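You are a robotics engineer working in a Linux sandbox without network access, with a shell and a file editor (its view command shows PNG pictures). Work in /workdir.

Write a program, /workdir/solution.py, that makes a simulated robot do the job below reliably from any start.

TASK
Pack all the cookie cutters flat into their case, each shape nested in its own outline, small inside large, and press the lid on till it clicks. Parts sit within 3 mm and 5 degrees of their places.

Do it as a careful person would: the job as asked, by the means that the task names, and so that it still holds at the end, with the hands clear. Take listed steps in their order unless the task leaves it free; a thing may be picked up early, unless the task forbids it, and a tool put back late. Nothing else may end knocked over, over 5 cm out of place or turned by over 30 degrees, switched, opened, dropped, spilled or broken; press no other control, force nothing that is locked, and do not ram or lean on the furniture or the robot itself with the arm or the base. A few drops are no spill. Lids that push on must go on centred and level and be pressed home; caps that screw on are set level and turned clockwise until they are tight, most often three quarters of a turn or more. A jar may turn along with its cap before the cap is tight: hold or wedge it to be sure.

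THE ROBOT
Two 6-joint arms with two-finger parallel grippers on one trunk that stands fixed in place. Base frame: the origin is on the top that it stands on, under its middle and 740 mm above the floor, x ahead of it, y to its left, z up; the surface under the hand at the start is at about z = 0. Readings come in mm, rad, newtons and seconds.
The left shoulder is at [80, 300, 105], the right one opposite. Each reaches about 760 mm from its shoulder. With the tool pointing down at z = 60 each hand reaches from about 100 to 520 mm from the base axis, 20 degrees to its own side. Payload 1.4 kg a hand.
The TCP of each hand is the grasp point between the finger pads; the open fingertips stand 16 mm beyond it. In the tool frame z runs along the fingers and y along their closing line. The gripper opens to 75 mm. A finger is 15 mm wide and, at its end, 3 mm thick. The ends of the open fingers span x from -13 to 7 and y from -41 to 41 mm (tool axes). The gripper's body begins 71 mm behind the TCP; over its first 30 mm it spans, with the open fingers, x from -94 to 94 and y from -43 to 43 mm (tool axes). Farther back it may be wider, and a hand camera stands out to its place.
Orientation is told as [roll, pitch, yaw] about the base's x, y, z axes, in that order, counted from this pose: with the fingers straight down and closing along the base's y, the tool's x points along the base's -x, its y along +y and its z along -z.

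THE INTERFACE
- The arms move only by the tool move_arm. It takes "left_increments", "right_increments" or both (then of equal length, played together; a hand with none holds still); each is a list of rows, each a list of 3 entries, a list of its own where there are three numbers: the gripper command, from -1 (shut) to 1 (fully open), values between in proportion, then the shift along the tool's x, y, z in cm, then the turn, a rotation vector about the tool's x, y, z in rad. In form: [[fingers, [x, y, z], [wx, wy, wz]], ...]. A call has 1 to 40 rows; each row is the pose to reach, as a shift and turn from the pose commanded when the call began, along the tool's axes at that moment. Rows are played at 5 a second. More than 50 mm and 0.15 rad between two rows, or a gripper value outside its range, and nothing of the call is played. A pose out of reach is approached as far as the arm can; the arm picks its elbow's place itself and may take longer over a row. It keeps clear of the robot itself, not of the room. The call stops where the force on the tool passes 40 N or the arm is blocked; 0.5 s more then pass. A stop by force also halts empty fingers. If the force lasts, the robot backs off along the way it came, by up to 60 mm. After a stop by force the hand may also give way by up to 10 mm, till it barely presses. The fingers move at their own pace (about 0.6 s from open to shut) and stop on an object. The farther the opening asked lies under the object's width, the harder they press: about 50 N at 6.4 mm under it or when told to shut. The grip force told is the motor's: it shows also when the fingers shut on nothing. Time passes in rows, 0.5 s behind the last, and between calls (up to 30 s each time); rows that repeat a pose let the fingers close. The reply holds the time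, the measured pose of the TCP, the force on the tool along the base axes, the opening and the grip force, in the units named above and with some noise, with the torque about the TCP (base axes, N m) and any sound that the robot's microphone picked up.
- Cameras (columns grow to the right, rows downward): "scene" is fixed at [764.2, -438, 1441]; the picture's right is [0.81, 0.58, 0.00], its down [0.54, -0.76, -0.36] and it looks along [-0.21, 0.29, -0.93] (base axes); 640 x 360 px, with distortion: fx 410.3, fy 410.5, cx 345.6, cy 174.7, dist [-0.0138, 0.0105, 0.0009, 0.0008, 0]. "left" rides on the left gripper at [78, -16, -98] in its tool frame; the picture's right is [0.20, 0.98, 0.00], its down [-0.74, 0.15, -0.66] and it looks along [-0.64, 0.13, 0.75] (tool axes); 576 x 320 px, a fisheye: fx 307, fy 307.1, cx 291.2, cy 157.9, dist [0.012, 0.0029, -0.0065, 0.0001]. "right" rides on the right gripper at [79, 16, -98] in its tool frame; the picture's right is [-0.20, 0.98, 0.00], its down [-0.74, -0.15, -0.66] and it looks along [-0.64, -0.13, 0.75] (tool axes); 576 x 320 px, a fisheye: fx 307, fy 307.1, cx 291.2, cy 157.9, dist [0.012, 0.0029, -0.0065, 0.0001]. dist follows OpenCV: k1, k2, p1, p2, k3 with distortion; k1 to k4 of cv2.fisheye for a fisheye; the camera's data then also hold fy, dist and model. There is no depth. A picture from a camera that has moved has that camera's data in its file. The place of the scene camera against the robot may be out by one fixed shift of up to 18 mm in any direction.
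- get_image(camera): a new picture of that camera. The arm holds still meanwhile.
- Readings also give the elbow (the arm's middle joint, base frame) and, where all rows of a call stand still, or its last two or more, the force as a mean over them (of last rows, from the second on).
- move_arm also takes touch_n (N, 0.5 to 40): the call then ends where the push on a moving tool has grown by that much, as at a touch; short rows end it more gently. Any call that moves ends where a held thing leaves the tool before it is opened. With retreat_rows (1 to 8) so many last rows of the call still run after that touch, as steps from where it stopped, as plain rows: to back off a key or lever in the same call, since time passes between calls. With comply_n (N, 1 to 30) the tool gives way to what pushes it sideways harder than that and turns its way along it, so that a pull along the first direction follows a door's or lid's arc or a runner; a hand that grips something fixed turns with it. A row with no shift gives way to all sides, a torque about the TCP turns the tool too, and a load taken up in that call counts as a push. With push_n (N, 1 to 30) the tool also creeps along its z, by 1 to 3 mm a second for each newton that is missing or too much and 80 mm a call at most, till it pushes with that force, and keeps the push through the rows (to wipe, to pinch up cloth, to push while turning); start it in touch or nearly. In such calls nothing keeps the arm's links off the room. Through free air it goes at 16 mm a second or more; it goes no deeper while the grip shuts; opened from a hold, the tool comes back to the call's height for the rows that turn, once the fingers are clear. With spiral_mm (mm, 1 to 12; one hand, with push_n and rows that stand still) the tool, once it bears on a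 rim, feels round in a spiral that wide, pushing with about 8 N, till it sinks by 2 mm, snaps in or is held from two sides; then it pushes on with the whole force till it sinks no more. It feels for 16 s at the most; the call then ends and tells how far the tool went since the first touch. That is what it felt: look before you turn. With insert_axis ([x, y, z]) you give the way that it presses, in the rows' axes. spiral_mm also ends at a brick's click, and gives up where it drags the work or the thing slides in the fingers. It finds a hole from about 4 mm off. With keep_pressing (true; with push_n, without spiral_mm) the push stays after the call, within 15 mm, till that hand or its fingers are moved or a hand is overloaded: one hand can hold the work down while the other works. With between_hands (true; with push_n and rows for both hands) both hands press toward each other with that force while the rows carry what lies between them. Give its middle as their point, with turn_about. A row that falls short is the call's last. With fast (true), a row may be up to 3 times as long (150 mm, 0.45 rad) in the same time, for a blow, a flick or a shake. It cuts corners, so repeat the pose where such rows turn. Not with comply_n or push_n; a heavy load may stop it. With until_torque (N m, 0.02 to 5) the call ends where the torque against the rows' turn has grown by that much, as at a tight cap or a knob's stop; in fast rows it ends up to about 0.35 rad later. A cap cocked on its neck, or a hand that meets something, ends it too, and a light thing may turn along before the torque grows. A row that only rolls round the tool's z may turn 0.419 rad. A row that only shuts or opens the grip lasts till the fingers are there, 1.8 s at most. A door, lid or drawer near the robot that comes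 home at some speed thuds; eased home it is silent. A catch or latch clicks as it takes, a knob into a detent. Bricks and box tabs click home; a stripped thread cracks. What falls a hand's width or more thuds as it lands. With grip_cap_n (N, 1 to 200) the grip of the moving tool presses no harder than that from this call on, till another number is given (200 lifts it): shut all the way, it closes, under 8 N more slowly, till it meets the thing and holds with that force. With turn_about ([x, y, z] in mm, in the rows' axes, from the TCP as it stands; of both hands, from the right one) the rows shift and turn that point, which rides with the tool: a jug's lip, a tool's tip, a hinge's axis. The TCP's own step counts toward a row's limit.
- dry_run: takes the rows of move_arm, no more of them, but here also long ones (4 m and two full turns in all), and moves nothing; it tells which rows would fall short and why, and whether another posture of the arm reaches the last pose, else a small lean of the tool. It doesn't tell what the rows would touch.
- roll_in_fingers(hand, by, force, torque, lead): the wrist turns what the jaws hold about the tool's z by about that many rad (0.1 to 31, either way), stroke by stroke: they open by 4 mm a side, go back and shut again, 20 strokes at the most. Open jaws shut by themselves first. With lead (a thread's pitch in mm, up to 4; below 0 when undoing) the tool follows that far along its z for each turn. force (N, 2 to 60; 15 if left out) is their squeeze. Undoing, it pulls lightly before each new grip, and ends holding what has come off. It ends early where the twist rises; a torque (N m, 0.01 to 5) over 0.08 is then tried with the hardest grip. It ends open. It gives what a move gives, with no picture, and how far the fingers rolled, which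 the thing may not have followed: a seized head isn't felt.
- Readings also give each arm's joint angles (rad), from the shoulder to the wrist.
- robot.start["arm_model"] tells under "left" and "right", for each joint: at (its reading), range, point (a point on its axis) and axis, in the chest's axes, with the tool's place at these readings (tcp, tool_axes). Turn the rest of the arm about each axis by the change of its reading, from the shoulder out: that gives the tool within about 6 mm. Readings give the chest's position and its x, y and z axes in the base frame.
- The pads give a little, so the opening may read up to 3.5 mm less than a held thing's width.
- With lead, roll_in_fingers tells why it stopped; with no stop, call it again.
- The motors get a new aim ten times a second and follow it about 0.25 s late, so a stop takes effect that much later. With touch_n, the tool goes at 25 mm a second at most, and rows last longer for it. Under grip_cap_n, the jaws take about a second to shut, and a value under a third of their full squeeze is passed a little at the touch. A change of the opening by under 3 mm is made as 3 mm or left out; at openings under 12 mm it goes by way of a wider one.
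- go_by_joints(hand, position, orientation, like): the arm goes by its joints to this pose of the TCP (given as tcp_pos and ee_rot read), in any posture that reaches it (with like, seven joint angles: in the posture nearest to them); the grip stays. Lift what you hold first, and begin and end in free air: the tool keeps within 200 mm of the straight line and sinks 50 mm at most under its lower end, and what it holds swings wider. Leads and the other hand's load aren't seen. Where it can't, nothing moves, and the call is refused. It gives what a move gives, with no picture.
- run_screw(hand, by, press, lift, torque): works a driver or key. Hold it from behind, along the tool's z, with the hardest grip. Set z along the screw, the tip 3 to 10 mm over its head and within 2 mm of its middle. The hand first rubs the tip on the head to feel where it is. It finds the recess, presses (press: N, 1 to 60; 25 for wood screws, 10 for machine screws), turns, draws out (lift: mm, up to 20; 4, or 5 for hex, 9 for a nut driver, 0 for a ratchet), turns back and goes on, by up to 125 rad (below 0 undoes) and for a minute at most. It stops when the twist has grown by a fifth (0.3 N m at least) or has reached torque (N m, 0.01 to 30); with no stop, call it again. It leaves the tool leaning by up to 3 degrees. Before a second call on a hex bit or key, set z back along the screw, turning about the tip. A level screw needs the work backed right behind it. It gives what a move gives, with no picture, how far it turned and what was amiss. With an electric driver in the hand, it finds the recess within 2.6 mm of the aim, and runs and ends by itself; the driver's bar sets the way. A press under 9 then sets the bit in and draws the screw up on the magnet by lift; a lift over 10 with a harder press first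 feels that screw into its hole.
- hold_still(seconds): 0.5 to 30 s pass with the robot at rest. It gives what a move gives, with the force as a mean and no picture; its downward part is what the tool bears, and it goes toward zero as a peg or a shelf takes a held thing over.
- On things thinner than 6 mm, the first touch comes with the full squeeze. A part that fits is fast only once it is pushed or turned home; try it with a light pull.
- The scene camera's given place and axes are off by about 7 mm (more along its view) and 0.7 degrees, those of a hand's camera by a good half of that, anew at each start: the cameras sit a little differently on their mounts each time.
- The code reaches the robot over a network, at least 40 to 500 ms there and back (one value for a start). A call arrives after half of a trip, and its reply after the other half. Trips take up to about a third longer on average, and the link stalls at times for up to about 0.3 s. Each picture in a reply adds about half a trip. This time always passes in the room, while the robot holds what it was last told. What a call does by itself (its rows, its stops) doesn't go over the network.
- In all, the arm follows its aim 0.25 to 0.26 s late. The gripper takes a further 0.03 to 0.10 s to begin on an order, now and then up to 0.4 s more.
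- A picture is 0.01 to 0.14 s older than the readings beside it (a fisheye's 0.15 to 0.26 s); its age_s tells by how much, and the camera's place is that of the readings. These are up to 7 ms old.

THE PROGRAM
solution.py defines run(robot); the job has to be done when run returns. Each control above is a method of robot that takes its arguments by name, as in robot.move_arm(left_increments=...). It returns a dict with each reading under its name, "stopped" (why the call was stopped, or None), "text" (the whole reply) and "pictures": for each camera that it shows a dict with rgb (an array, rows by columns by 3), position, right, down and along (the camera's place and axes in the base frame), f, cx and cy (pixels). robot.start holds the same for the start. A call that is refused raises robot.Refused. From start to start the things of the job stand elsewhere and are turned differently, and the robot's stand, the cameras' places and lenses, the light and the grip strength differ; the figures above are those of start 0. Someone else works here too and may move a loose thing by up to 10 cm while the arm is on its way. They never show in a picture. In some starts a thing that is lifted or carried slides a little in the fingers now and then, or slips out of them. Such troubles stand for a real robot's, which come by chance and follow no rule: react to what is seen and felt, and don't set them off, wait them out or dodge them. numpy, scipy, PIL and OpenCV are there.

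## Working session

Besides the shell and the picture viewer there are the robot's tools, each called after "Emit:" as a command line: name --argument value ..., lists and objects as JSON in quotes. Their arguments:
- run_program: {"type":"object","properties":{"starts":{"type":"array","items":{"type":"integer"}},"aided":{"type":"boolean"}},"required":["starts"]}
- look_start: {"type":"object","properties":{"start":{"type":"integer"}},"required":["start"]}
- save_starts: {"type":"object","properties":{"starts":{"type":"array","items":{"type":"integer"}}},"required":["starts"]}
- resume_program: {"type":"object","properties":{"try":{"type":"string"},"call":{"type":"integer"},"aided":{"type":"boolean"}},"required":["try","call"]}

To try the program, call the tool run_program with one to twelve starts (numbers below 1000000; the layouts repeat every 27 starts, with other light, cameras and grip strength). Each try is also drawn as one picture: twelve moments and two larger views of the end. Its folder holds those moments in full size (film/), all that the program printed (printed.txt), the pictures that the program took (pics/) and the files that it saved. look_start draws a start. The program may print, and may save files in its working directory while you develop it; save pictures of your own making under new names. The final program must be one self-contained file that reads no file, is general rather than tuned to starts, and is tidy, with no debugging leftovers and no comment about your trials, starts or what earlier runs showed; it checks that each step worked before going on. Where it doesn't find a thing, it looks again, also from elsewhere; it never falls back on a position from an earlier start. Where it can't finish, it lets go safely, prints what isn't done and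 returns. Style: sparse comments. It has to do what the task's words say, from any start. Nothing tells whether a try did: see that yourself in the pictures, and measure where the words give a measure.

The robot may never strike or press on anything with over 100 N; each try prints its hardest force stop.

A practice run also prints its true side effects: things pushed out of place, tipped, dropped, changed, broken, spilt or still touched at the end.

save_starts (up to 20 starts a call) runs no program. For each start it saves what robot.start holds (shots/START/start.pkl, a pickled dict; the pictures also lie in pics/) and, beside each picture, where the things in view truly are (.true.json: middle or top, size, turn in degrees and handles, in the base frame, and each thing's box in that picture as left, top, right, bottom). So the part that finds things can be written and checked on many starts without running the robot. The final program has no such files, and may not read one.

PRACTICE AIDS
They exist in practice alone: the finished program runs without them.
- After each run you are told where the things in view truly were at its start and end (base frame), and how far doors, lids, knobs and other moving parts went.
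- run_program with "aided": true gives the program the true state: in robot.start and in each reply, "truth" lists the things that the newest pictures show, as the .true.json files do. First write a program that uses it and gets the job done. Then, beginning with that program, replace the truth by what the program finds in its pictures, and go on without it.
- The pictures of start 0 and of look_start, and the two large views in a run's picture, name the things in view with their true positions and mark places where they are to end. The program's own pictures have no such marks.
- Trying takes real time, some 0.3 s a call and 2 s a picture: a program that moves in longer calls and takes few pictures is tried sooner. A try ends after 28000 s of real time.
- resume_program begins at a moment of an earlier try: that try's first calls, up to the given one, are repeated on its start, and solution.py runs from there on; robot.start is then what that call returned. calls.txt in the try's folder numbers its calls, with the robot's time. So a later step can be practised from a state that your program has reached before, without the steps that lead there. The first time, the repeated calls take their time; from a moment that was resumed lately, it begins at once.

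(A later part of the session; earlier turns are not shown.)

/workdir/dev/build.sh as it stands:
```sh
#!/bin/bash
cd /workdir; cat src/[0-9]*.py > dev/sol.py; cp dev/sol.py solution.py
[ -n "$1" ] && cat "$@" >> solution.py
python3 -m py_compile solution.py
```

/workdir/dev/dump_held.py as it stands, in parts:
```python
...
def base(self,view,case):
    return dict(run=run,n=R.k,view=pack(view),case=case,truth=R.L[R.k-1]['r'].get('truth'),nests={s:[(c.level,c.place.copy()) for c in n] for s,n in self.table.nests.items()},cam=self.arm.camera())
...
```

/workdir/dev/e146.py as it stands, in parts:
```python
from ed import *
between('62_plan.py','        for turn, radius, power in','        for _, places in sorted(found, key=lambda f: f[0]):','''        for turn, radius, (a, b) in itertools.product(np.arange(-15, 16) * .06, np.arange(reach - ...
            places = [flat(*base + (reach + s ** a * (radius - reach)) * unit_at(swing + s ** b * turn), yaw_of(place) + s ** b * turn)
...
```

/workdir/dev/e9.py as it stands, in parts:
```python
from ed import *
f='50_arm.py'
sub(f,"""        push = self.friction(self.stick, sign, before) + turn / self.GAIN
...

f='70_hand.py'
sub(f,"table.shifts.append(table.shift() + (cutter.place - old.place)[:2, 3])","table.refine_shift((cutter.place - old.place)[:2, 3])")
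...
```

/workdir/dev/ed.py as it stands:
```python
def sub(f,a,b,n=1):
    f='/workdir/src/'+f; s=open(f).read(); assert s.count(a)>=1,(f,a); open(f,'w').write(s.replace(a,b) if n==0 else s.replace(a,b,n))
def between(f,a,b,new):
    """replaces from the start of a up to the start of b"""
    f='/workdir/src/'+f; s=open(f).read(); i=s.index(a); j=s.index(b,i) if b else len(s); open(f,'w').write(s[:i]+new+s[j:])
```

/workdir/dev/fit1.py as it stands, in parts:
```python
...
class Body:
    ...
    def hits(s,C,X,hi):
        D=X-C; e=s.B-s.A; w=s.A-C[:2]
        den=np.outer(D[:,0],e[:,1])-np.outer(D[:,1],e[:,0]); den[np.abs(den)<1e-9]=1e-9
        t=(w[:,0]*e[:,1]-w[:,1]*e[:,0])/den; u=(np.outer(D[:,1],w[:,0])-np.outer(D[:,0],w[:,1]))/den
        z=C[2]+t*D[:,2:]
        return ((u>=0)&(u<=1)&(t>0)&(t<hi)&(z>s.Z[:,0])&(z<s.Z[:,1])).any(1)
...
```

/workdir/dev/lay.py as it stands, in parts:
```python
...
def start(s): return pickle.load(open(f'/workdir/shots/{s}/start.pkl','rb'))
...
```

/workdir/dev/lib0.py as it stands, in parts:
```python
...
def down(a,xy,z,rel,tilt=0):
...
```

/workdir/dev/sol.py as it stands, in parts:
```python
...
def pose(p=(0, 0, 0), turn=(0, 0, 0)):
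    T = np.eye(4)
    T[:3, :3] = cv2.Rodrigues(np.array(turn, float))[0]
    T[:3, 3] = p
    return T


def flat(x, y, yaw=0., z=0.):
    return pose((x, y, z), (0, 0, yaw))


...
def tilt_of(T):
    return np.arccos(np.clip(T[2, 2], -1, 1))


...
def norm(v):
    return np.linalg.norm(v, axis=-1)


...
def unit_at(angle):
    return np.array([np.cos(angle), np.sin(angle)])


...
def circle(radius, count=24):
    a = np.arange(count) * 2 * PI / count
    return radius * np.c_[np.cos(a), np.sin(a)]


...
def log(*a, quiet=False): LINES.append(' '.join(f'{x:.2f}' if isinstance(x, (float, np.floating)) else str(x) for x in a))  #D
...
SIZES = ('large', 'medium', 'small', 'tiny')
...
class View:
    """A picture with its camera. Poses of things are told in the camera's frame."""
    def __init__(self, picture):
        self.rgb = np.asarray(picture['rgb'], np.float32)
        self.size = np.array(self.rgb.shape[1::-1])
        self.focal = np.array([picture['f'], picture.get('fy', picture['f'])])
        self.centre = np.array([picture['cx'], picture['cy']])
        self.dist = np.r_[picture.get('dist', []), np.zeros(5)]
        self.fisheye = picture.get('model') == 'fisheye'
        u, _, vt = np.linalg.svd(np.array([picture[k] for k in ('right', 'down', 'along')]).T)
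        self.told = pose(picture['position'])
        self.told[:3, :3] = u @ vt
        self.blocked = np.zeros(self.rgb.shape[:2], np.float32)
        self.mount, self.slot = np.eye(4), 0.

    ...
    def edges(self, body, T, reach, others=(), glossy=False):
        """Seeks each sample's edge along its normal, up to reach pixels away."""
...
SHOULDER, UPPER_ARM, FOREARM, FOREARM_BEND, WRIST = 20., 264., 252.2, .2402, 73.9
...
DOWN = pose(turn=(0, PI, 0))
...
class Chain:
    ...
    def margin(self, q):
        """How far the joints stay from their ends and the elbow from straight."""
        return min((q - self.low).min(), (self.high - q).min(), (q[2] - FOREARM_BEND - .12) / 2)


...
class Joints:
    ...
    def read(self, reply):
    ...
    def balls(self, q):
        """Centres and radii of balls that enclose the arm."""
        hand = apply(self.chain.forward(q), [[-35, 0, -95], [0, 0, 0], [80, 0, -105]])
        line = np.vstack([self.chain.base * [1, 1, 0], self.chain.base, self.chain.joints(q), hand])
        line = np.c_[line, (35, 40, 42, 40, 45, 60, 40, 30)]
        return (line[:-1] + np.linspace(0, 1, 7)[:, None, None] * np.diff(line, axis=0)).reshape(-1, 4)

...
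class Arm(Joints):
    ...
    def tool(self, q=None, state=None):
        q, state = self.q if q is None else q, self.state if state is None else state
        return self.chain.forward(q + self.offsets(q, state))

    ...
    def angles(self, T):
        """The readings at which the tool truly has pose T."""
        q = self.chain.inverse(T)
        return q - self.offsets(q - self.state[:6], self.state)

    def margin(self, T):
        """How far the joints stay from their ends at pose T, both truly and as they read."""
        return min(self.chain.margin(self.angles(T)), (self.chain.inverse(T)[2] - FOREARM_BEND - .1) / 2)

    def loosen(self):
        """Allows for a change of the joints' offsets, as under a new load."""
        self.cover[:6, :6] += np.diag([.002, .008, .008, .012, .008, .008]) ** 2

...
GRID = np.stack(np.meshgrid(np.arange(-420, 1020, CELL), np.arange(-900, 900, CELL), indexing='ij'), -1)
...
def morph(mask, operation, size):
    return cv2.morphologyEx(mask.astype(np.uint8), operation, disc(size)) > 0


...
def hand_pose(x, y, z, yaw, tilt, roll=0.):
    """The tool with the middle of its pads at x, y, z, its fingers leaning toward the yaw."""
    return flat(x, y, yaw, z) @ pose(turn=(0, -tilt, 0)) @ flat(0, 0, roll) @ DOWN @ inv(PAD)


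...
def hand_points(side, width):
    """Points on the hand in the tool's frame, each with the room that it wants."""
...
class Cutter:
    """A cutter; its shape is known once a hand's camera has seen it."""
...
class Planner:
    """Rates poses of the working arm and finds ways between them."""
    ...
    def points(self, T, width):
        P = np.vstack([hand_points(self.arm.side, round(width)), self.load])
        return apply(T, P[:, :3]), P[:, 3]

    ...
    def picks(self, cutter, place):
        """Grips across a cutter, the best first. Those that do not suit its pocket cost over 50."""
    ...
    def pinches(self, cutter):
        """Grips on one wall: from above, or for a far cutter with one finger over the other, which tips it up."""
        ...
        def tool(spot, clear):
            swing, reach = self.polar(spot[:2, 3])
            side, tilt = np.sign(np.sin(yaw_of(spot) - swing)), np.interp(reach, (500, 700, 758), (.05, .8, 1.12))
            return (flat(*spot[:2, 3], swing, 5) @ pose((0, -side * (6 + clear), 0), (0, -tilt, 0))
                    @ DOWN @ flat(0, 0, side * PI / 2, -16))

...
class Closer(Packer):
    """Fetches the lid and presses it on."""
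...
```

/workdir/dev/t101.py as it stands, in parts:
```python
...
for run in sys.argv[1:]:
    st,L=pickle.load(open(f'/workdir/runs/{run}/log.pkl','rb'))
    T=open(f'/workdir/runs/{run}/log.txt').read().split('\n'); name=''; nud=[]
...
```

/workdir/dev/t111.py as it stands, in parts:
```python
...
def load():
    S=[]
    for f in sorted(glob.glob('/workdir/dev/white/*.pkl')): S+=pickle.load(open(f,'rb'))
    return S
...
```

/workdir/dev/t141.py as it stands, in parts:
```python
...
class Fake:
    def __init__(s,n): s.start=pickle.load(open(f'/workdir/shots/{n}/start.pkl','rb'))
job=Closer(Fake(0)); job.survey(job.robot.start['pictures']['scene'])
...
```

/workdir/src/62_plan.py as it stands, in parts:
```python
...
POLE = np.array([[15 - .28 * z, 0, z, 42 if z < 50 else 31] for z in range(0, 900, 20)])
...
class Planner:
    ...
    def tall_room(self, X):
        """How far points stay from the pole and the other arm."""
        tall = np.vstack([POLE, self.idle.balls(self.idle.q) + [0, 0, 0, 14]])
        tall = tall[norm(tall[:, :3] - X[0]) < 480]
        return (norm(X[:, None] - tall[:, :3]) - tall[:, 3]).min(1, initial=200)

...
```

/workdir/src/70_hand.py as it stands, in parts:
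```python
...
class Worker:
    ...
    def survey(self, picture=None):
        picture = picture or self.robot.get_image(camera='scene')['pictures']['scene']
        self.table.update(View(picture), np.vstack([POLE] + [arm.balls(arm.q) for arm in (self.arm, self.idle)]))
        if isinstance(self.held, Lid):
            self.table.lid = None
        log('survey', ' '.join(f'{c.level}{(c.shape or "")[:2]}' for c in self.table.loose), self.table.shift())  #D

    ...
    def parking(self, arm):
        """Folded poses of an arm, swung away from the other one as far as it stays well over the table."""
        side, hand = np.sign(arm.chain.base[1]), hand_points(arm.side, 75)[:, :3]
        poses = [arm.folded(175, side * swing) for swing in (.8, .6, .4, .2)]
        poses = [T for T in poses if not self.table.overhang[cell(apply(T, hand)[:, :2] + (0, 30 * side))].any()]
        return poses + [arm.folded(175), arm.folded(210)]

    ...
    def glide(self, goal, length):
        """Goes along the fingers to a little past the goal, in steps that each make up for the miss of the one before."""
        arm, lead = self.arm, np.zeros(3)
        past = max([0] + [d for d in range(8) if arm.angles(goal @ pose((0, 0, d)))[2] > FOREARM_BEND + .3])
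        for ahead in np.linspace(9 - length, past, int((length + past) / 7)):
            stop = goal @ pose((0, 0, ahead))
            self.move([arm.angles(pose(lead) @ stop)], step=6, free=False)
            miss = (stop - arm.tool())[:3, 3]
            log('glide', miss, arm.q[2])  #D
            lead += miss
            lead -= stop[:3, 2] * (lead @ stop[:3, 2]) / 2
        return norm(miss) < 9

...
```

```bash
cd /workdir/dev; PYTHONPATH=. python3 - <<'E'
from ed import *
sub('50_arm.py','''    def loosen(self):''','''    def folded(self, radius, swing=0.):
        """A pose of the tool near the arm's foot, pointing down."""
        return hand_pose(*self.chain.base[:2] + radius * unit_at(swing), 100, swing, 0)

    def loosen(self):''')
sub('70_hand.py',"""        arm, lead = self.arm, np.zeros(3)
        past = max([0] + [d for d in range(8) if arm.angles(goal @ pose((0, 0, d)))[2] > FOREARM_BEND + .3])""",
"""        arm, lead = self.arm, np.zeros(3)
        elbow = FOREARM_BEND + np.interp(tilt_of(goal @ DOWN), (1.15, 1.3), (.32, .22))
        past = max([0] + [d for d in range(8) if arm.angles(goal @ pose((0, 0, d)))[2] > elbow])""")
E
cd ..; dev/build.sh; cd dev; cat > t156.py <<'E'
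import pickle,json,glob
from sol import *
class Fake:
    def __init__(s,n): s.start=pickle.load(open(f'/workdir/shots/{n}/start.pkl','rb'))
for n in range(27):
    job=Closer(Fake(n)); job.survey(job.robot.start['pictures']['scene']); t=job.table
    job.arm,job.idle=job.idle,job.arm; job.main=job.arm
    P=job.parking(job.idle); sw=np.arctan2(*(P[0][:2,3]-job.idle.chain.base[:2])[::-1])
    job.idle.q=job.idle.angles(P[0]); plan=Planner(job.arm,job.idle,t)
    tr=json.load(open(glob.glob(f'/workdir/shots/{n}/pics/*scene.true.json')[0])); tr=tr if isinstance(tr,list) else tr['things']
    cs=[Cutter(SIZES.index(x['name'].split()[0]),flat(*x['centre'][:2],np.radians(x['yaw'])),x['name'].split()[1]) for x in tr if x['name'].endswith('cutter')]
    t.loose=cs; out=[]
    for c in cs:
        if c.place[1,3]>120:
            g=plan.picks(c,c.place); out.append(f"{c.place[:2,3].astype(int).tolist()}:{g[0].cost:.0f}" if g else f"{c.place[:2,3].astype(int).tolist()}:none/{len(plan.pinches(c))}")
    print(n,f'{sw:.1f}',f'{job.idle.chain.margin(job.idle.q):.2f}',*out)
E
python3 t156.py
```

```text
0 0.4 0.25 [208, 167]:1
1 0.0 0.25 [333, 143]:3
2 0.6 0.25
3 0.2 0.25 [362, 130]:2
4 0.4 0.25 [240, 155]:2
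5 0.8 0.25 [428, 202]:52
6 0.0 0.25 [489, 215]:none/30 [255, 188]:9
7 0.4 0.25
8 0.8 0.25 [174, 128]:1
9 0.0 0.25 [321, 134]:1
10 0.6 0.25
11 0.2 0.25
12 0.6 0.25 [388, 137]:3
13 0.8 0.25 [197, 226]:3 [211, 127]:1 [366, 164]:5
14 0.8 0.25 [159, 207]:3
15 0.0 0.25
16 0.6 0.25
17 0.6 0.25
18 0.6 0.25 [231, 137]:1
19 0.8 0.25 [194, 195]:3
20 0.8 0.25 [119, 194]:6 [255, 186]:2 [315, 137]:3
21 0.2 0.25 [298, 212]:6
22 0.8 0.25 [447, 402]:none/0 [810, 399]:none/0 [329, 562]:none/0 [294, 465]:none/0 [227, 273]:7 [626, 355]:none/0 [188, 170]:51 [605, 223]:none/5 [273, 367]:none/9
23 0.0 0.25 [267, 137]:3
24 0.0 0.25
25 0.6 0.25 [169, 221]:4 [460, 205]:55 [312, 145]:1
26 0.8 0.25 [348, 142]:3 [304, 250]:8 [143, 189]:4
```

```bash
cd /workdir/dev; PYTHONPATH=. python3 - <<'E'
from ed import *
sub('62_plan.py','''        """How far points stay from the pole and the other arm."""
        tall = np.vstack([POLE, self.idle.balls(self.idle.q) + [0, 0, 0, 14]])''','''        """How far points stay from the pole and the other arm, also on their way up."""
        idle = self.idle.balls(self.idle.q) + [0, 0, 0, 14]
        tall = np.vstack([POLE, idle, idle[::2] - [0, 0, 45, 0]])''')
E
cd ..; dev/build.sh; cd dev; sed -i 's/^for n in range(27):/for n in range(27):\n    if n==22: continue/' t156.py; python3 t156.py | grep "\["; sed -i 's/P=job.parking(job.idle);/P=[job.idle.folded(175)];/' t156.py; echo straight; python3 t156.py | grep "none\|:5[0-9]\|:[0-9][0-9]"
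```

```text
0 0.4 0.25 [208, 167]:1
1 0.0 0.25 [333, 143]:3
3 0.2 0.25 [362, 130]:2
4 0.4 0.25 [240, 155]:2
5 0.8 0.25 [428, 202]:52
6 0.0 0.25 [489, 215]:none/28 [255, 188]:55
8 0.8 0.25 [174, 128]:1
9 0.0 0.25 [321, 134]:2
12 0.6 0.25 [388, 137]:3
13 0.8 0.25 [197, 226]:3 [211, 127]:1 [366, 164]:5
14 0.8 0.25 [159, 207]:3
18 0.6 0.25 [231, 137]:1
19 0.8 0.25 [194, 195]:3
20 0.8 0.25 [119, 194]:6 [255, 186]:2 [315, 137]:3
21 0.2 0.25 [298, 212]:6
23 0.0 0.25 [267, 137]:3
25 0.6 0.25 [169, 221]:4 [460, 205]:55 [312, 145]:1
26 0.8 0.25 [348, 142]:3 [304, 250]:8 [143, 189]:4
straight
5 0.0 0.25 [428, 202]:52
6 0.0 0.25 [489, 215]:none/28 [255, 188]:55
13 0.0 0.25 [197, 226]:none/30 [211, 127]:1 [366, 164]:7
14 0.0 0.25 [159, 207]:52
19 0.0 0.25 [194, 195]:54
21 0.0 0.25 [298, 212]:56
25 0.0 0.25 [169, 221]:53 [460, 205]:55 [312, 145]:1
26 0.0 0.25 [348, 142]:3 [304, 250]:none/30 [143, 189]:4
```

```bash
cd /workdir; grep -c "ANCHOR refused" runs/071_start*/log.txt runs/057_start*/log.txt runs/056_start*/log.txt | tr '\n' ' '; cd dev; cat > t157.py <<'E'
import pickle,glob,sys,numpy as np
for d in sorted(sum((glob.glob(f'/workdir/runs/{r}_start*') for r in sys.argv[1:]),[])):
    try: st,L=pickle.load(open(d+'/log.pkl','rb'))
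    except Exception: continue
    prev=None; hits=[]; last={}; big=0
    for i,c in enumerate(L):
        r=c.get('r',{})
        if 'left_tcp_pos' not in r: continue
        mover='left' if 'left_increments' in c['kw'] or c['kw'].get('hand')=='left' else 'right'
        other='right' if mover=='left' else 'left'; last[mover]=i
        if prev is not None and i-last.get(other,-9)>4:
            m=np.linalg.norm(np.subtract(r[other+'_tcp_pos'],prev[other+'_tcp_pos']))
            if m>1.2: hits.append((i,round(float(m),1)))
        prev=r
    stops=[(i,str(c['r']['stopped'])[:40]) for i,c in enumerate(L) if c.get('r',{}).get('stopped') and 'left the' not in str(c['r']['stopped'])]
    print(d[-12:],hits[:5],stops[:4])
E
python3 t157.py 071 057 056 047 | cut -c1-250
```

```text
runs/071_start378/log.txt:0 runs/071_start380/log.txt:0 runs/071_start381/log.txt:0 runs/071_start384/log.txt:0 runs/071_start386/log.txt:0 runs/071_start388/log.txt:0 runs/071_start395/log.txt:0 runs/071_start399/log.txt:3 runs/057_start276/log.txt:0 runs/057_start287/log.txt:0 runs/057_start288/log.txt:0 runs/057_start289/log.txt:0 runs/057_start290/log.txt:0 runs/057_start291/log.txt:2 runs/057_start330/log.txt:0 runs/057_start357/log.txt:1 runs/056_start270/log.txt:0 runs/056_start276/log.txt:0 runs/056_start282/log.txt:0 runs/056_start283/log.txt:3 runs/056_start284/log.txt:0 runs/056_start285/log.txt:2 runs/056_start286/log.txt:0 runs/056_start303/log.txt:0 047_start216 [] []
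047_start217 [] []
047_start220 [] []
047_start221 [] []
047_start223 [] []
047_start225 [] []
047_start228 [] []
047_start229 [] []
047_start230 [] []
047_start232 [] []
047_start234 [] []
047_start235 [] []
056_start270 [] []
056_start276 [(109, 5.7), (112, 1.8), (113, 3.0)] []
056_start282 [] []
056_start283 [(595, 5.3)] []
056_start284 [] []
056_start285 [] []
056_start286 [] [(745, 'stopped in row 4 (right hand): the arm w'), (746, 'stopped in row 15 (right hand): the arm ')]
056_start303 [(122, 4.5), (130, 2.0), (608, 1.9)] [(1181, 'stopped in row 1 (left hand): the force ')]
057_start276 [(120, 1.3), (883, 2.2), (910, 3.5), (1161, 3.1)] []
057_start287 [] []
057_start288 [] []
057_start289 [(279, 4.1), (283, 12.3), (285, 2.5), (286, 1.4), (290, 6.5)] []
057_start290 [] []
057_start291 [(541, 8.8), (545, 1.5), (546, 8.4), (548, 2.7), (549, 3.3)] []
057_start330 [(145, 2.1), (669, 2.4)] []
057_start357 [(164, 32.1), (165, 7.3), (168, 7.9), (169, 6.9), (175, 7.9)] []
071_start378 [] []
071_start380 [] []
071_start381 [] []
071_start384 [(137, 1.2), (679, 2.8)] []
071_start386 [] []
071_start388 [] []
071_start395 [] []
071_start399 [(502, 5.5), (506, 7.0), (508, 2.3), (509, 2.5), (513, 2.8)] []
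```

```bash
cd /workdir/dev; cat > t158.py <<'E'
import pickle
from sol import *
np.set_printoptions(precision=0,suppress=True,linewidth=200)
cases=[('056_start276',(109,112)),('056_start283',(595,)),('056_start303',(122,130,608)),('057_start276',(120,883,910,1161)),('057_start289',(279,283,290)),('057_start291',(541,546)),('057_start330',(145,669)),('057_start357',(164,168)),('071_start384',(137,679)),('071_start399',(502,))]
for run,ks in cases:
    st,L=pickle.load(open(f'/workdir/runs/{run}/log.pkl','rb'))
    class F: start=st
    job=Closer(F); A={'left':job.arm,'right':job.idle}
    for i in ks:
        c=L[i]; r=c['r']; mover='left' if 'left_increments' in c['kw'] or c['kw'].get('hand')=='left' else 'right'; other='right' if mover=='left' else 'left'
        p=next(L[j]['r'] for j in range(i-1,0,-1) if 'left_tcp_pos' in L[j].get('r',{}))
        out=[]
        for rr in (p,r):
            A[mover].read(rr); A[other].read(p); plan=Planner(A[mover],A[other],job.table)
            X,w=plan.points(A[mover].tool(),75); P=np.vstack([np.c_[X,w],A[mover].balls(A[mover].q)]); B=A[other].balls(A[other].q)
            E=norm(P[:,None,:3]-B[:,:3])-B[:,3]-P[:,3:]; a,b=np.unravel_index(E.argmin(),E.shape)
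            part=hand_points(mover,75)[a][:3] if a<len(X) else f'link{(a-len(X))%7}'
            out.append(f'tcp{np.array(rr[mover+"_tcp_pos"])} {E.min():.0f} {part} vs link{b%7}/{b//7}')
        print(run[2:],i,c['call'][:4],len(c['kw'].get(mover+'_increments',[])),'|',*out,sep=' ',end=' '); print('moved',np.subtract(r[other+'_tcp_pos'],p[other+'_tcp_pos']))
E
python3 t158.py
```

```text
6_start276 109 move 23 | tcp[222. 166.  87.] 35 [ 10.  62. -64.] vs link5/2 tcp[257. 180.  64.] 3 [-94. -43. -71.] vs link5/1 moved [-3.  5.  1.]
6_start276 112 move 4 | tcp[258. 180.  64.] 6 [-94. -43. -71.] vs link5/1 tcp[258. 181.  64.] 5 [-94. -43. -71.] vs link5/1 moved [ 0.  2. -0.]
6_start283 595 move 24 | tcp[115. 183.  79.] 26 [-94. -43. -71.] vs link1/2 tcp[378. 146.  84.] 88 [ 10.  62. -64.] vs link5/0 moved [5. 2. 2.]
6_start303 122 move 23 | tcp[220. 174.  87.] 28 [ 10.  62. -64.] vs link5/2 tcp[255. 181.  63.] 2 [-94. -43. -71.] vs link5/1 moved [-2.  4.  0.]
6_start303 130 move 6 | tcp[252. 185.  30.] 11 [-94. -22. -71.] vs link5/3 tcp[250. 180.  76.] 1 [-94. -43. -71.] vs link5/0 moved [ 1. -2.  1.]
6_start303 608 move 18 | tcp[426. 182.  77.] 81 link5 vs link5/0 tcp[451. 210.  69.] 25 link6 vs link5/1 moved [ 2.  0. -0.]
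7_start276 120 move 4 | tcp[249. 176.  77.] 15 [-94. -22. -71.] vs link5/0 tcp[257. 181.  64.] 8 [-94. -43. -71.] vs link5/1 moved [-0.  1. -0.]
7_start276 883 move 18 | tcp[426. 183.  80.] 79 link5 vs link5/0 tcp[451. 214.  80.] 19 link6 vs link5/0 moved [ 2.  0. -0.]
7_start276 910 move 16 | tcp[449. 198.  86.] 19 link6 vs link5/0 tcp[233.  23.  57.] 163 [-27.  62. -64.] vs link5/2 moved [-3.  0.  1.]
7_start276 1161 move 8 | tcp[378. 238.  85.] 15 [-94. -43. -71.] vs link5/2 tcp[397. 198. 134.] 19 [-94. -43. -71.] vs link5/0 moved [ 2.  2. -0.]
7_start289 279 move 24 | tcp[167. 185.  83.] 31 [-46.  62. -64.] vs link5/2 tcp[204. 191.  61.] -3 [-94. -43. -71.] vs link5/2 moved [-2.  4.  0.]
7_start289 283 move 8 | tcp[203. 192.  61.] -1 [-94. -43. -71.] vs link5/2 tcp[206. 212.  46.] -9 [-94. -43. -71.] vs link5/3 moved [ 1. 12. -1.]
7_start289 290 move 6 | tcp[204. 206.  49.] -0 [-94. -43. -71.] vs link5/2 tcp[202. 192.  64.] 5 [-94. -43. -71.] vs link5/2 moved [-2. -6.  0.]
7_start291 541 move 24 | tcp[253. 177.  89.] 36 [ 10.  62. -64.] vs link5/1 tcp[308. 222.  94.] -12 [-94.  22. -71.] vs link5/0 moved [-6.  7.  1.]
7_start291 546 move 6 | tcp[298. 216.  79.] -4 [-94.   0. -71.] vs link5/0 tcp[299. 227.  70.] -8 [-94.  22. -71.] vs link5/1 moved [-2.  8. -2.]
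7_start330 145 move 23 | tcp[221. 174.  86.] 27 [ 10.  62. -64.] vs link5/2 tcp[258. 183.  63.] 8 [-94. -43. -71.] vs link5/1 moved [-0.  2. -0.]
7_start330 669 move 16 | tcp[453. 203.  88.] 18 link6 vs link5/0 tcp[230.  24.  59.] 161 [-46.  62. -64.] vs link5/1 moved [-2.  0.  0.]
7_start357 164 move 15 | tcp[247. 180.  84.] 30 [-47. -59. -50.] vs link5/3 tcp[219. 188.  78.] -2 [-94. -43. -71.] vs link5/1 moved [30. 11. -4.]
7_start357 168 move 4 | tcp[210. 188.  80.] 12 [-94. -43. -71.] vs link5/0 tcp[218. 189.  77.] 8 [-94. -43. -71.] vs link5/1 moved [ 8.  2. -1.]
1_start384 137 move 4 | tcp[249. 176.  77.] 14 [-94. -22. -71.] vs link5/0 tcp[259. 182.  61.] 8 [-94. -43. -71.] vs link5/1 moved [0. 1. 0.]
1_start384 679 move 16 | tcp[451. 197.  89.] 20 link6 vs link5/0 tcp[232.  25.  61.] 159 [-46.  62. -64.] vs link5/1 moved [-3. -0.  0.]
1_start399 502 move 24 | tcp[242. 180.  87.] 38 [  8.  59. -50.] vs link5/2 tcp[300. 218.  81.] -8 [-94.   0. -71.] vs link5/0 moved [-2.  5. -0.]
```

```bash
cd /workdir/dev; cat > t159.py <<'E'
import pickle
from sol import *
class Fake:
    def __init__(s,n): s.start=pickle.load(open(f'/workdir/shots/{n}/start.pkl','rb'))
ims=[]
for n in (1,6,9,15,21,23):
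    job=Closer(Fake(n)); pic=job.robot.start['pictures']['scene']; job.survey(pic); t=job.table
    im=np.ascontiguousarray(np.asarray(pic['rgb'])[...,::-1]); v=View(pic)
    inside=t.overhang==0; edge=inside&~morph(inside,cv2.MORPH_ERODE,6)
    P=np.c_[GRID[edge],np.zeros(edge.sum())]
    R=np.array([pic['right'],pic['down'],pic['along']]); Q=(P-pic['position'])@R.T; uv=Q[:,:2]/Q[:,2:]*pic['f']+[pic['cx'],pic['cy']]
    for u in uv.astype(int): cv2.circle(im,tuple(map(int,u)),0,(255,0,255),1)
    ys=[int(GRID[inside&(abs(GRID[...,0]-x)<3)][:,1].max(initial=0)) for x in (50,150,250,350)]
    cv2.putText(im,f'{n} {ys}',(5,20),0,.6,(255,255,255),2); ims.append(im)
cv2.imwrite('../pics/edges.png',np.vstack([np.hstack(ims[k:k+2]) for k in (0,2,4)]))
E
python3 t159.py
```

```text
(no output)
```

View /workdir/pics/edges.png

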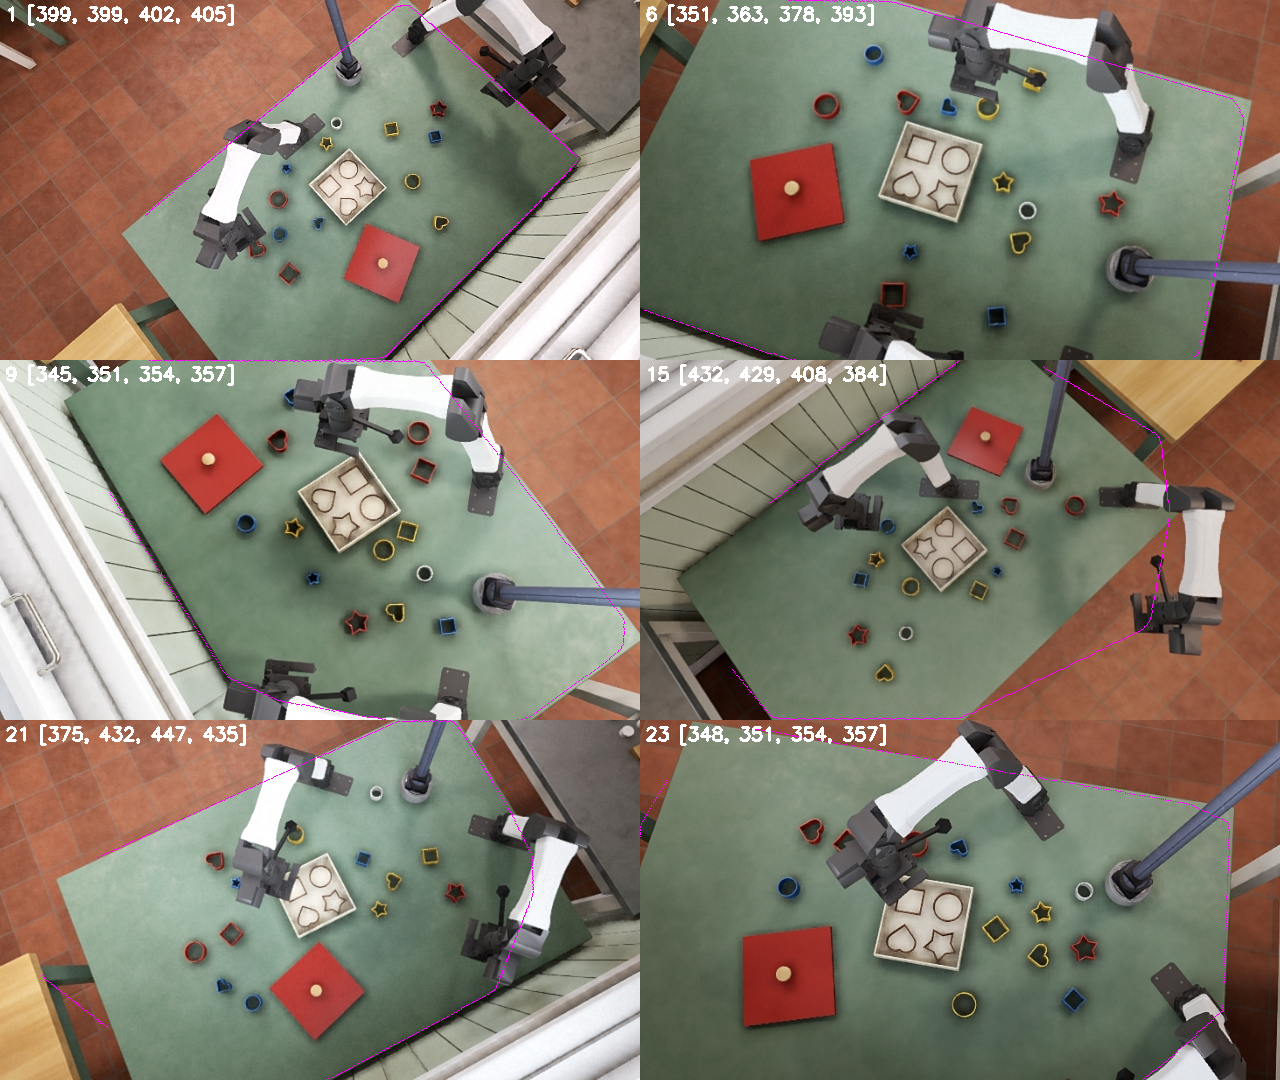

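```bash
cd /workdir; ls src; wc -l src/*.py; grep -n "def parking" -A48 src/*.py | cut -d- -f3- | head -90
```

```text
10_head.py
15_log.py
20_parts.py
30_view.py
40_kin.py
50_arm.py
60_table.py
62_plan.py
70_hand.py
75_pack.py
80_lid.py
90_run.py
   124 src/10_head.py
     3 src/15_log.py
   139 src/20_parts.py
   225 src/30_view.py
    67 src/40_kin.py
   335 src/50_arm.py
   106 src/60_table.py
   548 src/62_plan.py
   550 src/70_hand.py
   309 src/75_pack.py
   187 src/80_lid.py
    12 src/90_run.py
  2605 total
src/70_hand.py:33:    def parking(self, arm):
        """Folded poses of an arm, swung away from the other one as far as it stays well over the table."""
        side, hand = np.sign(arm.chain.base[1]), hand_points(arm.side, 75)[:, :3]
        poses = [arm.folded(175, side * swing) for swing in (.8, .6, .4, .2)]
        poses = [T for T in poses if not self.table.overhang[cell(apply(T, hand)[:, :2] + (0, 30 * side))].any()]
        return poses + [arm.folded(175), arm.folded(210)]

    def prepare(self):
        """Folds both arms out of the view, chooses the one nearer to the case and calibrates it there."""
        table = self.table
        if self.main is None:
            self.survey(self.robot.start['pictures']['scene'])
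            for radius in (210, 170):
                for arm in (self.arm, self.idle):
                    self.fold(arm, arm.folded(radius))
                self.survey()
                if table.case is not None:
                    break
            else:
                raise Trouble('the case was not found')
            self.arm, self.idle = sorted((self.arm, self.idle), key=lambda arm: norm(arm.chain.base - table.case[:3, 3]))
            self.main = self.arm
            self.fold(self.idle, self.parking(self.idle)[0])
        self.calibrate()

    def calibrate(self):
        """Looks at the case from three sides, which tells how the arm's readings and the scene camera are off."""
        table, told = self.table, self.table.case
        self.plan = Planner(self.arm, self.idle, table)
        self.find_case(fresh=True)
        for roll in (1.3, -1.3):
            if self.go_to_first(self.plan.viewpoints(apply(table.case, (0, 0, CASE_FLOOR)), [roll], [85, 110])):
                self.see_case(self.look(), wide=True)
        table.trust['case'] = 1
        self.stand_back(0)
        place, share = table.top.case
        if share > .5 and norm((place - told)[:2, 3]) > 35:
            told = place
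        log('SHIFT', (table.case - told)[:2, 3], share, (table.case - place)[:2, 3])  #D
        table.shift_by((table.case - told)[:2, 3])
        table.trust['case'] = .68
        self.survey()
        self.stand_back(1)

    def change_arms(self):
        if not self.go_to_first(self.parking(self.arm)):
            raise Trouble('the arm could not be folded')
        self.arm, self.idle = self.idle, self.arm
        self.calibrate()
```

```bash
cd /workdir; grep -n "def tall_room" -A70 src/*.py | cut -d- -f3- | head -150; grep -n "def folded" -A20 src/*.py | cut -d- -f3-
```

```text
src/62_plan.py:267:    def tall_room(self, X):
        """How far points stay from the pole and the other arm, also on their way up."""
        idle = self.idle.balls(self.idle.q) + [0, 0, 0, 14]
        tall = np.vstack([POLE, idle, idle[::2] - [0, 0, 45, 0]])
        tall = tall[norm(tall[:, :3] - X[0]) < 480]
        return (norm(X[:, None] - tall[:, :3]) - tall[:, 3]).min(1, initial=200)

    def clear_of_robot(self, q, X, want):
        """How far the arm, with these points of its hand, stays from the rest of the robot."""
        P = np.vstack([np.c_[X, want][want > 4], self.arm.balls(q).reshape(7, 7, 4)[:, 2:4].reshape(-1, 4)])
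        return min((self.tall_room(P[:, :3]) - P[:, 3]).min(), (self.foot_room(X) - want).min())

    def clearance(self, q):
        return self.clear_of_robot(q, *self.points(self.arm.tool(q), 75))

    def rate(self, T, width, skip=(), least=.04):
        """The cost of a pose of the tool: infinite where it is out of reach or the hand would touch something."""
        margin = self.arm.margin(T)
        if margin < least:
            return np.inf
        q, (X, want) = self.arm.angles(T), self.points(T, width)
        hand = slice(len(X) - len(self.load))
        room, clear = (self.table.room(X[hand], skip) - want[hand]).min(), self.clear_of_robot(q, X, want)
        if min(room, clear) < 0:
            return np.inf
        stretch = ramp(FOREARM_BEND - q[2], -.7, -.2)
        failures = sum(norm(T[:3, 3] - S[:3, 3]) < 25 and gap(T, S)[1] < .35 for S in self.shunned)
        return (2 * ramp(-margin, -.25, 0) ** 2 + 3 * stretch ** 2 + 2 / (1 + room) + 4 * ramp(-clear, -32, 0) ** 2
                + self.overhang(X) / 20 + 2 * failures)

    def rate_fine(self, T, width, skip):
        """The cost of a pose for fine work, which a stretched elbow spoils."""
        return self.rate(T, width, skip) + np.interp(self.arm.angles(T)[2], (.6, .9, 1.4), (9, 3, 0))

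    def rate_in_view(self, T, width, skip):
        """The cost of a pose at which the camera has to see what stands between the fingers."""
        cost, sight_line = self.rate(T, width, skip), apply(T, np.linspace(self.arm.seat[:3, 3], PAD[:3, 3], 24)[:17])
        return cost + 6 * (cost < np.inf and self.table.room(sight_line, skip).min() < 2)

    def overhang(self, X):
        """How far points stand out beyond the table's edge, where there may be a wall."""
        return self.table.overhang[cell(X[:, :2])].max()

    def lifted(self, q, rise):
        """Straight up. A stretched elbow stays as it is, and the hand leans a little instead."""
        chain, goal = self.arm.chain, raised(self.arm.tool(q), rise)
        if q[2] > FOREARM_BEND + .9:
            up = self.arm.angles(goal)
            if chain.margin(up) > .03:
                return up
        up = q.copy()
        for _ in range(2):
            miss = (inv(self.arm.tool(up)) @ goal)[:3, 3]
            up[[1, 3]] += np.linalg.lstsq(chain.jacobian(up)[:3, [1, 3]], miss, rcond=None)[0]
            up[3] = min(up[3], chain.high[3] - .02)
        return up

    def lowest(self, q):
        X, want = self.points(self.arm.tool(q), self.arm.width)
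        return (X[:, 2] - np.maximum(want - 6, 0)).min()

    def climb(self, q):
        rise = self.TRAVEL_HEIGHT - self.lowest(q)
        return [q] + [self.lifted(q, h) for h in np.linspace(0, rise, int(rise / 12) + 2)[1:]] if rise > 2 else [q]

    def escapes(self, q):
        """Ways up to the travel height: straight, or else after a step away from the robot's own parts."""
        yield self.climb(q)[1:]
        for distance in (8, 16, 30):
            steps = [self.arm.angles(flat(*xy) @ self.arm.tool(q)) for xy in circle(distance, 8)]
            steps.sort(key=self.clearance, reverse=True)
src/50_arm.py:209:    def folded(self, radius, swing=0.):
        """A pose of the tool near the arm's foot, pointing down."""
        return hand_pose(*self.chain.base[:2] + radius * unit_at(swing), 100, swing, 0)

    def loosen(self):
        """Allows for a change of the joints' offsets, as under a new load."""
        self.cover[:6, :6] += np.diag([.002, .008, .008, .012, .008, .008]) ** 2

    def look(self, empty):
        """A picture of the hand's camera, with the gripper marked as blocking it."""
        view = View(self.robot.get_image(camera=self.side)['pictures'][self.side])
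        if not self.seated:
            self.seat, self.seated = inv(read_pose(self.reply, self.side)) @ view.told, True
        moved, self.last_look = np.abs(self.q - self.last_look).sum(), self.q
        self.cover[:12, :12] += np.diag([.002] * 6 + [0] * 3 + [.25] * 3) ** 2 * moved
        if empty and self.width > 12:
            for side in (-1, 1):
                self.find_fingertip(view, finger_solids(side, self.width))
        solids = np.vstack([finger_solids(side, self.width) for side in (-1, 1)])
        mask = view.paint(apply(inv(self.mount()), solids))
        mask[PALM_ROW + 3:, 100:480] = 1
```

```bash
cd /workdir; sed -n 215,266p src/62_plan.py; sed -n 335,420p src/62_plan.py
```

```text
        inside = [c for c in self.loose if c.level > cutter.level and norm((c.place - place)[:2, 3]) < 8]
        in_pocket = norm((place - self.case @ self.seat(cutter.shape))[:2, 3]) < 8
        return [cutter] + inside + [cutter.shape] * int(in_pocket)

    def room(self, X, skip=()):
        """How far points stay from the table and from the things on it."""
        z = X[:, 2]
        discs = [(*c.place[:2, 3], c.radius, c.place[2, 3] + HEIGHT) for c in self.loose if c not in skip]
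        discs += [(*(self.case @ nest[-1].place)[:2, 3], nest[-1].radius, CASE_FLOOR + HEIGHT)
                  for shape, nest in self.nests.items() if nest and shape not in skip]
        room = z + 1000 * ('table' in skip)
        if 'case' not in skip:
            out = np.abs(apply(inv(self.case), X)[:, :2]).max(1) - CASE_HALF
            room = np.min([room, np.maximum(np.abs(out + 1.5) - 1.5, z - CASE_RIM), np.maximum(out, z - CASE_RIDGE + 2)], 0)
        if self.lid is not None and 'lid' not in skip:
            out = np.abs(apply(inv(self.lid), X)[:, :2]).max(1) - LID_HALF
            room = np.minimum(room, np.maximum(out, z - self.lid[2, 3] - LID_TOP))
            if 'knob' not in skip:
                discs.append((*self.lid[:2, 3], KNOB_RADIUS, self.lid[2, 3] + KNOB_TOP))
        if discs:
            x, y, radius, top = np.array(discs).T
            room = np.minimum(room, np.maximum(np.hypot(X[:, :1] - x, X[:, 1:2] - y) - radius, X[:, 2:] - top).min(1))
        return room


class Planner:
    """Rates poses of the working arm and finds ways between them."""

    TRAVEL_HEIGHT = 52.

    def __init__(self, arm, idle, table):
        self.arm, self.idle, self.table = arm, idle, table
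        self.shunned = []
        self.carry()

    def carry(self, grasp=np.eye(4), outline=np.zeros((0, 2))):
        self.load = np.c_[apply(grasp, np.c_[outline, outline[:, 0] * 0]), outline[:, 0] * 0 + 5]

    def polar(self, xy):
        d = xy - self.arm.chain.base[:2]
        return np.arctan2(d[1], d[0]), norm(d)

    def points(self, T, width):
        P = np.vstack([hand_points(self.arm.side, round(width)), self.load])
        return apply(T, P[:, :3]), P[:, 3]

    def foot_room(self, X):
        """How far points stay from the working arm's foot."""
        off = X - self.arm.chain.base * [1, 1, 0]
        column = np.maximum(norm(off[:, :2]) - 45, X[:, 2] - 150)
        return np.minimum(column, np.maximum((np.abs(off[:, :2]) - [36, 100]).max(1), X[:, 2] - 20))

        for distance in (8, 16, 30):
            steps = [self.arm.angles(flat(*xy) @ self.arm.tool(q)) for xy in circle(distance, 8)]
            steps.sort(key=self.clearance, reverse=True)
            yield from (self.climb(step) for step in steps[:5] if self.arm.chain.margin(step) > 0)

    def across(self, stops):
        """Joint angles that pass through the stops and stay level between them."""
        for a, b in zip(stops, stops[1:]):
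            low = self.lowest(a), self.lowest(b)
            for s in np.linspace(0, 1, int(np.abs(b - a).max() / .1) + 2)[1:]:
                q = a + s * (b - a)
                yield self.lifted(q, low[0] + s * (low[1] - low[0]) - self.lowest(q)) if s < 1 else q

    def routes(self, start, goal):
        """Clear ways up, across and down; those that keep over the table come first."""
        up, down, spare = self.climb(start), self.climb(goal)[::-1], []
        allowed = 10 + max(self.overhang(self.points(self.arm.tool(q), 75)[0]) for q in (start, goal))
        least = min(0, self.clearance(up[-1]) - 3, self.clearance(down[0]) - 3)
        for between in itertools.chain([[]], self.detours(up[-1], down[0])):
            path, overhang = [], 0
            for q in self.across([up[-1]] + between + [down[0]]):
                X, want = self.points(self.arm.tool(q), 75)
                path.append(q)
                overhang = max(overhang, self.overhang(X))
                if self.arm.chain.margin(q) < 0 or self.clear_of_robot(q, X, want) < least:
                    break
            else:
                if overhang < allowed:
                    yield up[1:] + path + down[1:]
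                else:
                    spare.append((overhang, up[1:] + path + down[1:]))
        yield from (path for _, path in sorted(spare, key=lambda way: way[0]))

    def detours(self, a, b):
        """Stops for ways that keep nearer to the arm's foot or farther from it. A lid goes edge first, and tilted."""
        base, rolls, tilts = self.arm.chain.base[:2], (0, 1.5, -1.5), (0,)
        if len(self.load) == len(Lid.outline):
            x, y = (self.load[1] - self.load[0])[:2]
            rolls, tilts = wrap(np.arctan2(y, x), PI / 2) + np.array([0, 1, -1]) * PI / 2, (0, .3, .55)
        for tilt, z, radius, roll in itertools.product(tilts, (85, 130, 180, 250), (240, 160, 145, 130, 330), rolls):
            stops = [self.arm.angles(hand_pose(*base + radius * unit_at(q[0]), z, q[0], tilt, roll)) for q in (a, b)]
            if self.arm.chain.margin(stops[0]) > 0 and self.lowest(stops[0]) > self.TRAVEL_HEIGHT - 8:
                yield stops

    def viewpoints(self, target, rolls=(0, .8, -.8, 1.6, -1.6), heights=(70, 105, 150, 200)):
        """Poses from which the camera has a point in open view, the better ones first."""
        swing, found = self.polar(target[:2])[0], []
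        for roll, tilt, z, gaze in itertools.product(rolls, (0, .25, .5, .75, .95, -.3), heights, (.47, .62)):
            T = hand_pose(0, 0, z, swing, tilt, roll)
            eye, ray = apply(T, self.arm.seat[:3, 3]), T[:3, :3] @ [-np.sin(gaze), 0, np.cos(gaze)]
            distance = (target[2] - eye[2]) / ray[2]
            T[:2, 3] += (target - eye - distance * ray)[:2]
            if 0 < distance < 350:
                found.append(((distance / 150) ** 2 + 2 * max(np.arccos(-ray[2]) - .5, 0) + .4 * abs(roll) + .7 * abs(tilt), T))
        found = [(cost + self.rate(T, 75), T) for cost, T in found]
        return [T for cost, T in sorted(found, key=lambda f: f[0]) if cost < np.inf]

    def picks(self, cutter, place):
        """Grips across a cutter, the best first. Those that do not suit its pocket cost over 50."""
        tilts = np.array([-.6, -.45, -.3, -.15, 0, .15, .3, .42, .54, .64, .72, .79])
        if tilt_of(place) > 1:
            tilts = -np.array([.8, 1, 1.2, 1.4, 1.6])

        def costs(rate, at):
            skip = self.table.under(cutter, at)
            return np.array([[rate(at @ T @ hand_pose(0, 0, GRIP_HEIGHT, 0, tilt), min(width + 14, 75), skip)
                              for tilt in tilts] for T, width in spans(cutter.shape, cutter.level)])

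        pick = costs(self.rate_in_view, place) + 2 * np.abs(tilts)
        put = costs(self.rate_fine, self.table.case @ self.table.seat(cutter.shape))
        put += np.where(np.abs(tilts - .04) < .52, 3 * np.abs(tilts + .1) + (tilts > .5), np.inf)
        kinds = len(put) // SYMMETRY[cutter.shape]
        cost = pick + np.minimum([put[k % kinds::kinds].min(0) for k in range(len(put))], 50)
        found = []
        for k, j in np.argwhere(np.isfinite(cost)):
            T, width = spans(cutter.shape, cutter.level)[k]
            found.append(Grip(cost[k, j], inv(T @ hand_pose(0, 0, GRIP_HEIGHT, 0, tilts[j])), width, width + 16))
        return best_first(found)

    def pinches(self, cutter):
        """Grips on one wall: from above, or for a far cutter with one finger over the other, which tips it up."""
        place, found = raised(cutter.place, max(-cutter.place[2, 3], 0)), []
        swing, lean, skip = self.polar(place[:2, 3])[0], tilt_of(place), self.table.under(cutter, place)
        for (wall, thick), side in itertools.product(bites(cutter.shape, cutter.level), (-1, 1)):
            for more_upright, tilt in itertools.product(np.arange(0, min(lean, .9) + .15, .3), (0, .3, .5, .7, -.3)):
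                turn, opening = more_upright * unit(np.cross(UP, (place @ wall)[2, :3])), 14 + 14 * more_upright
```

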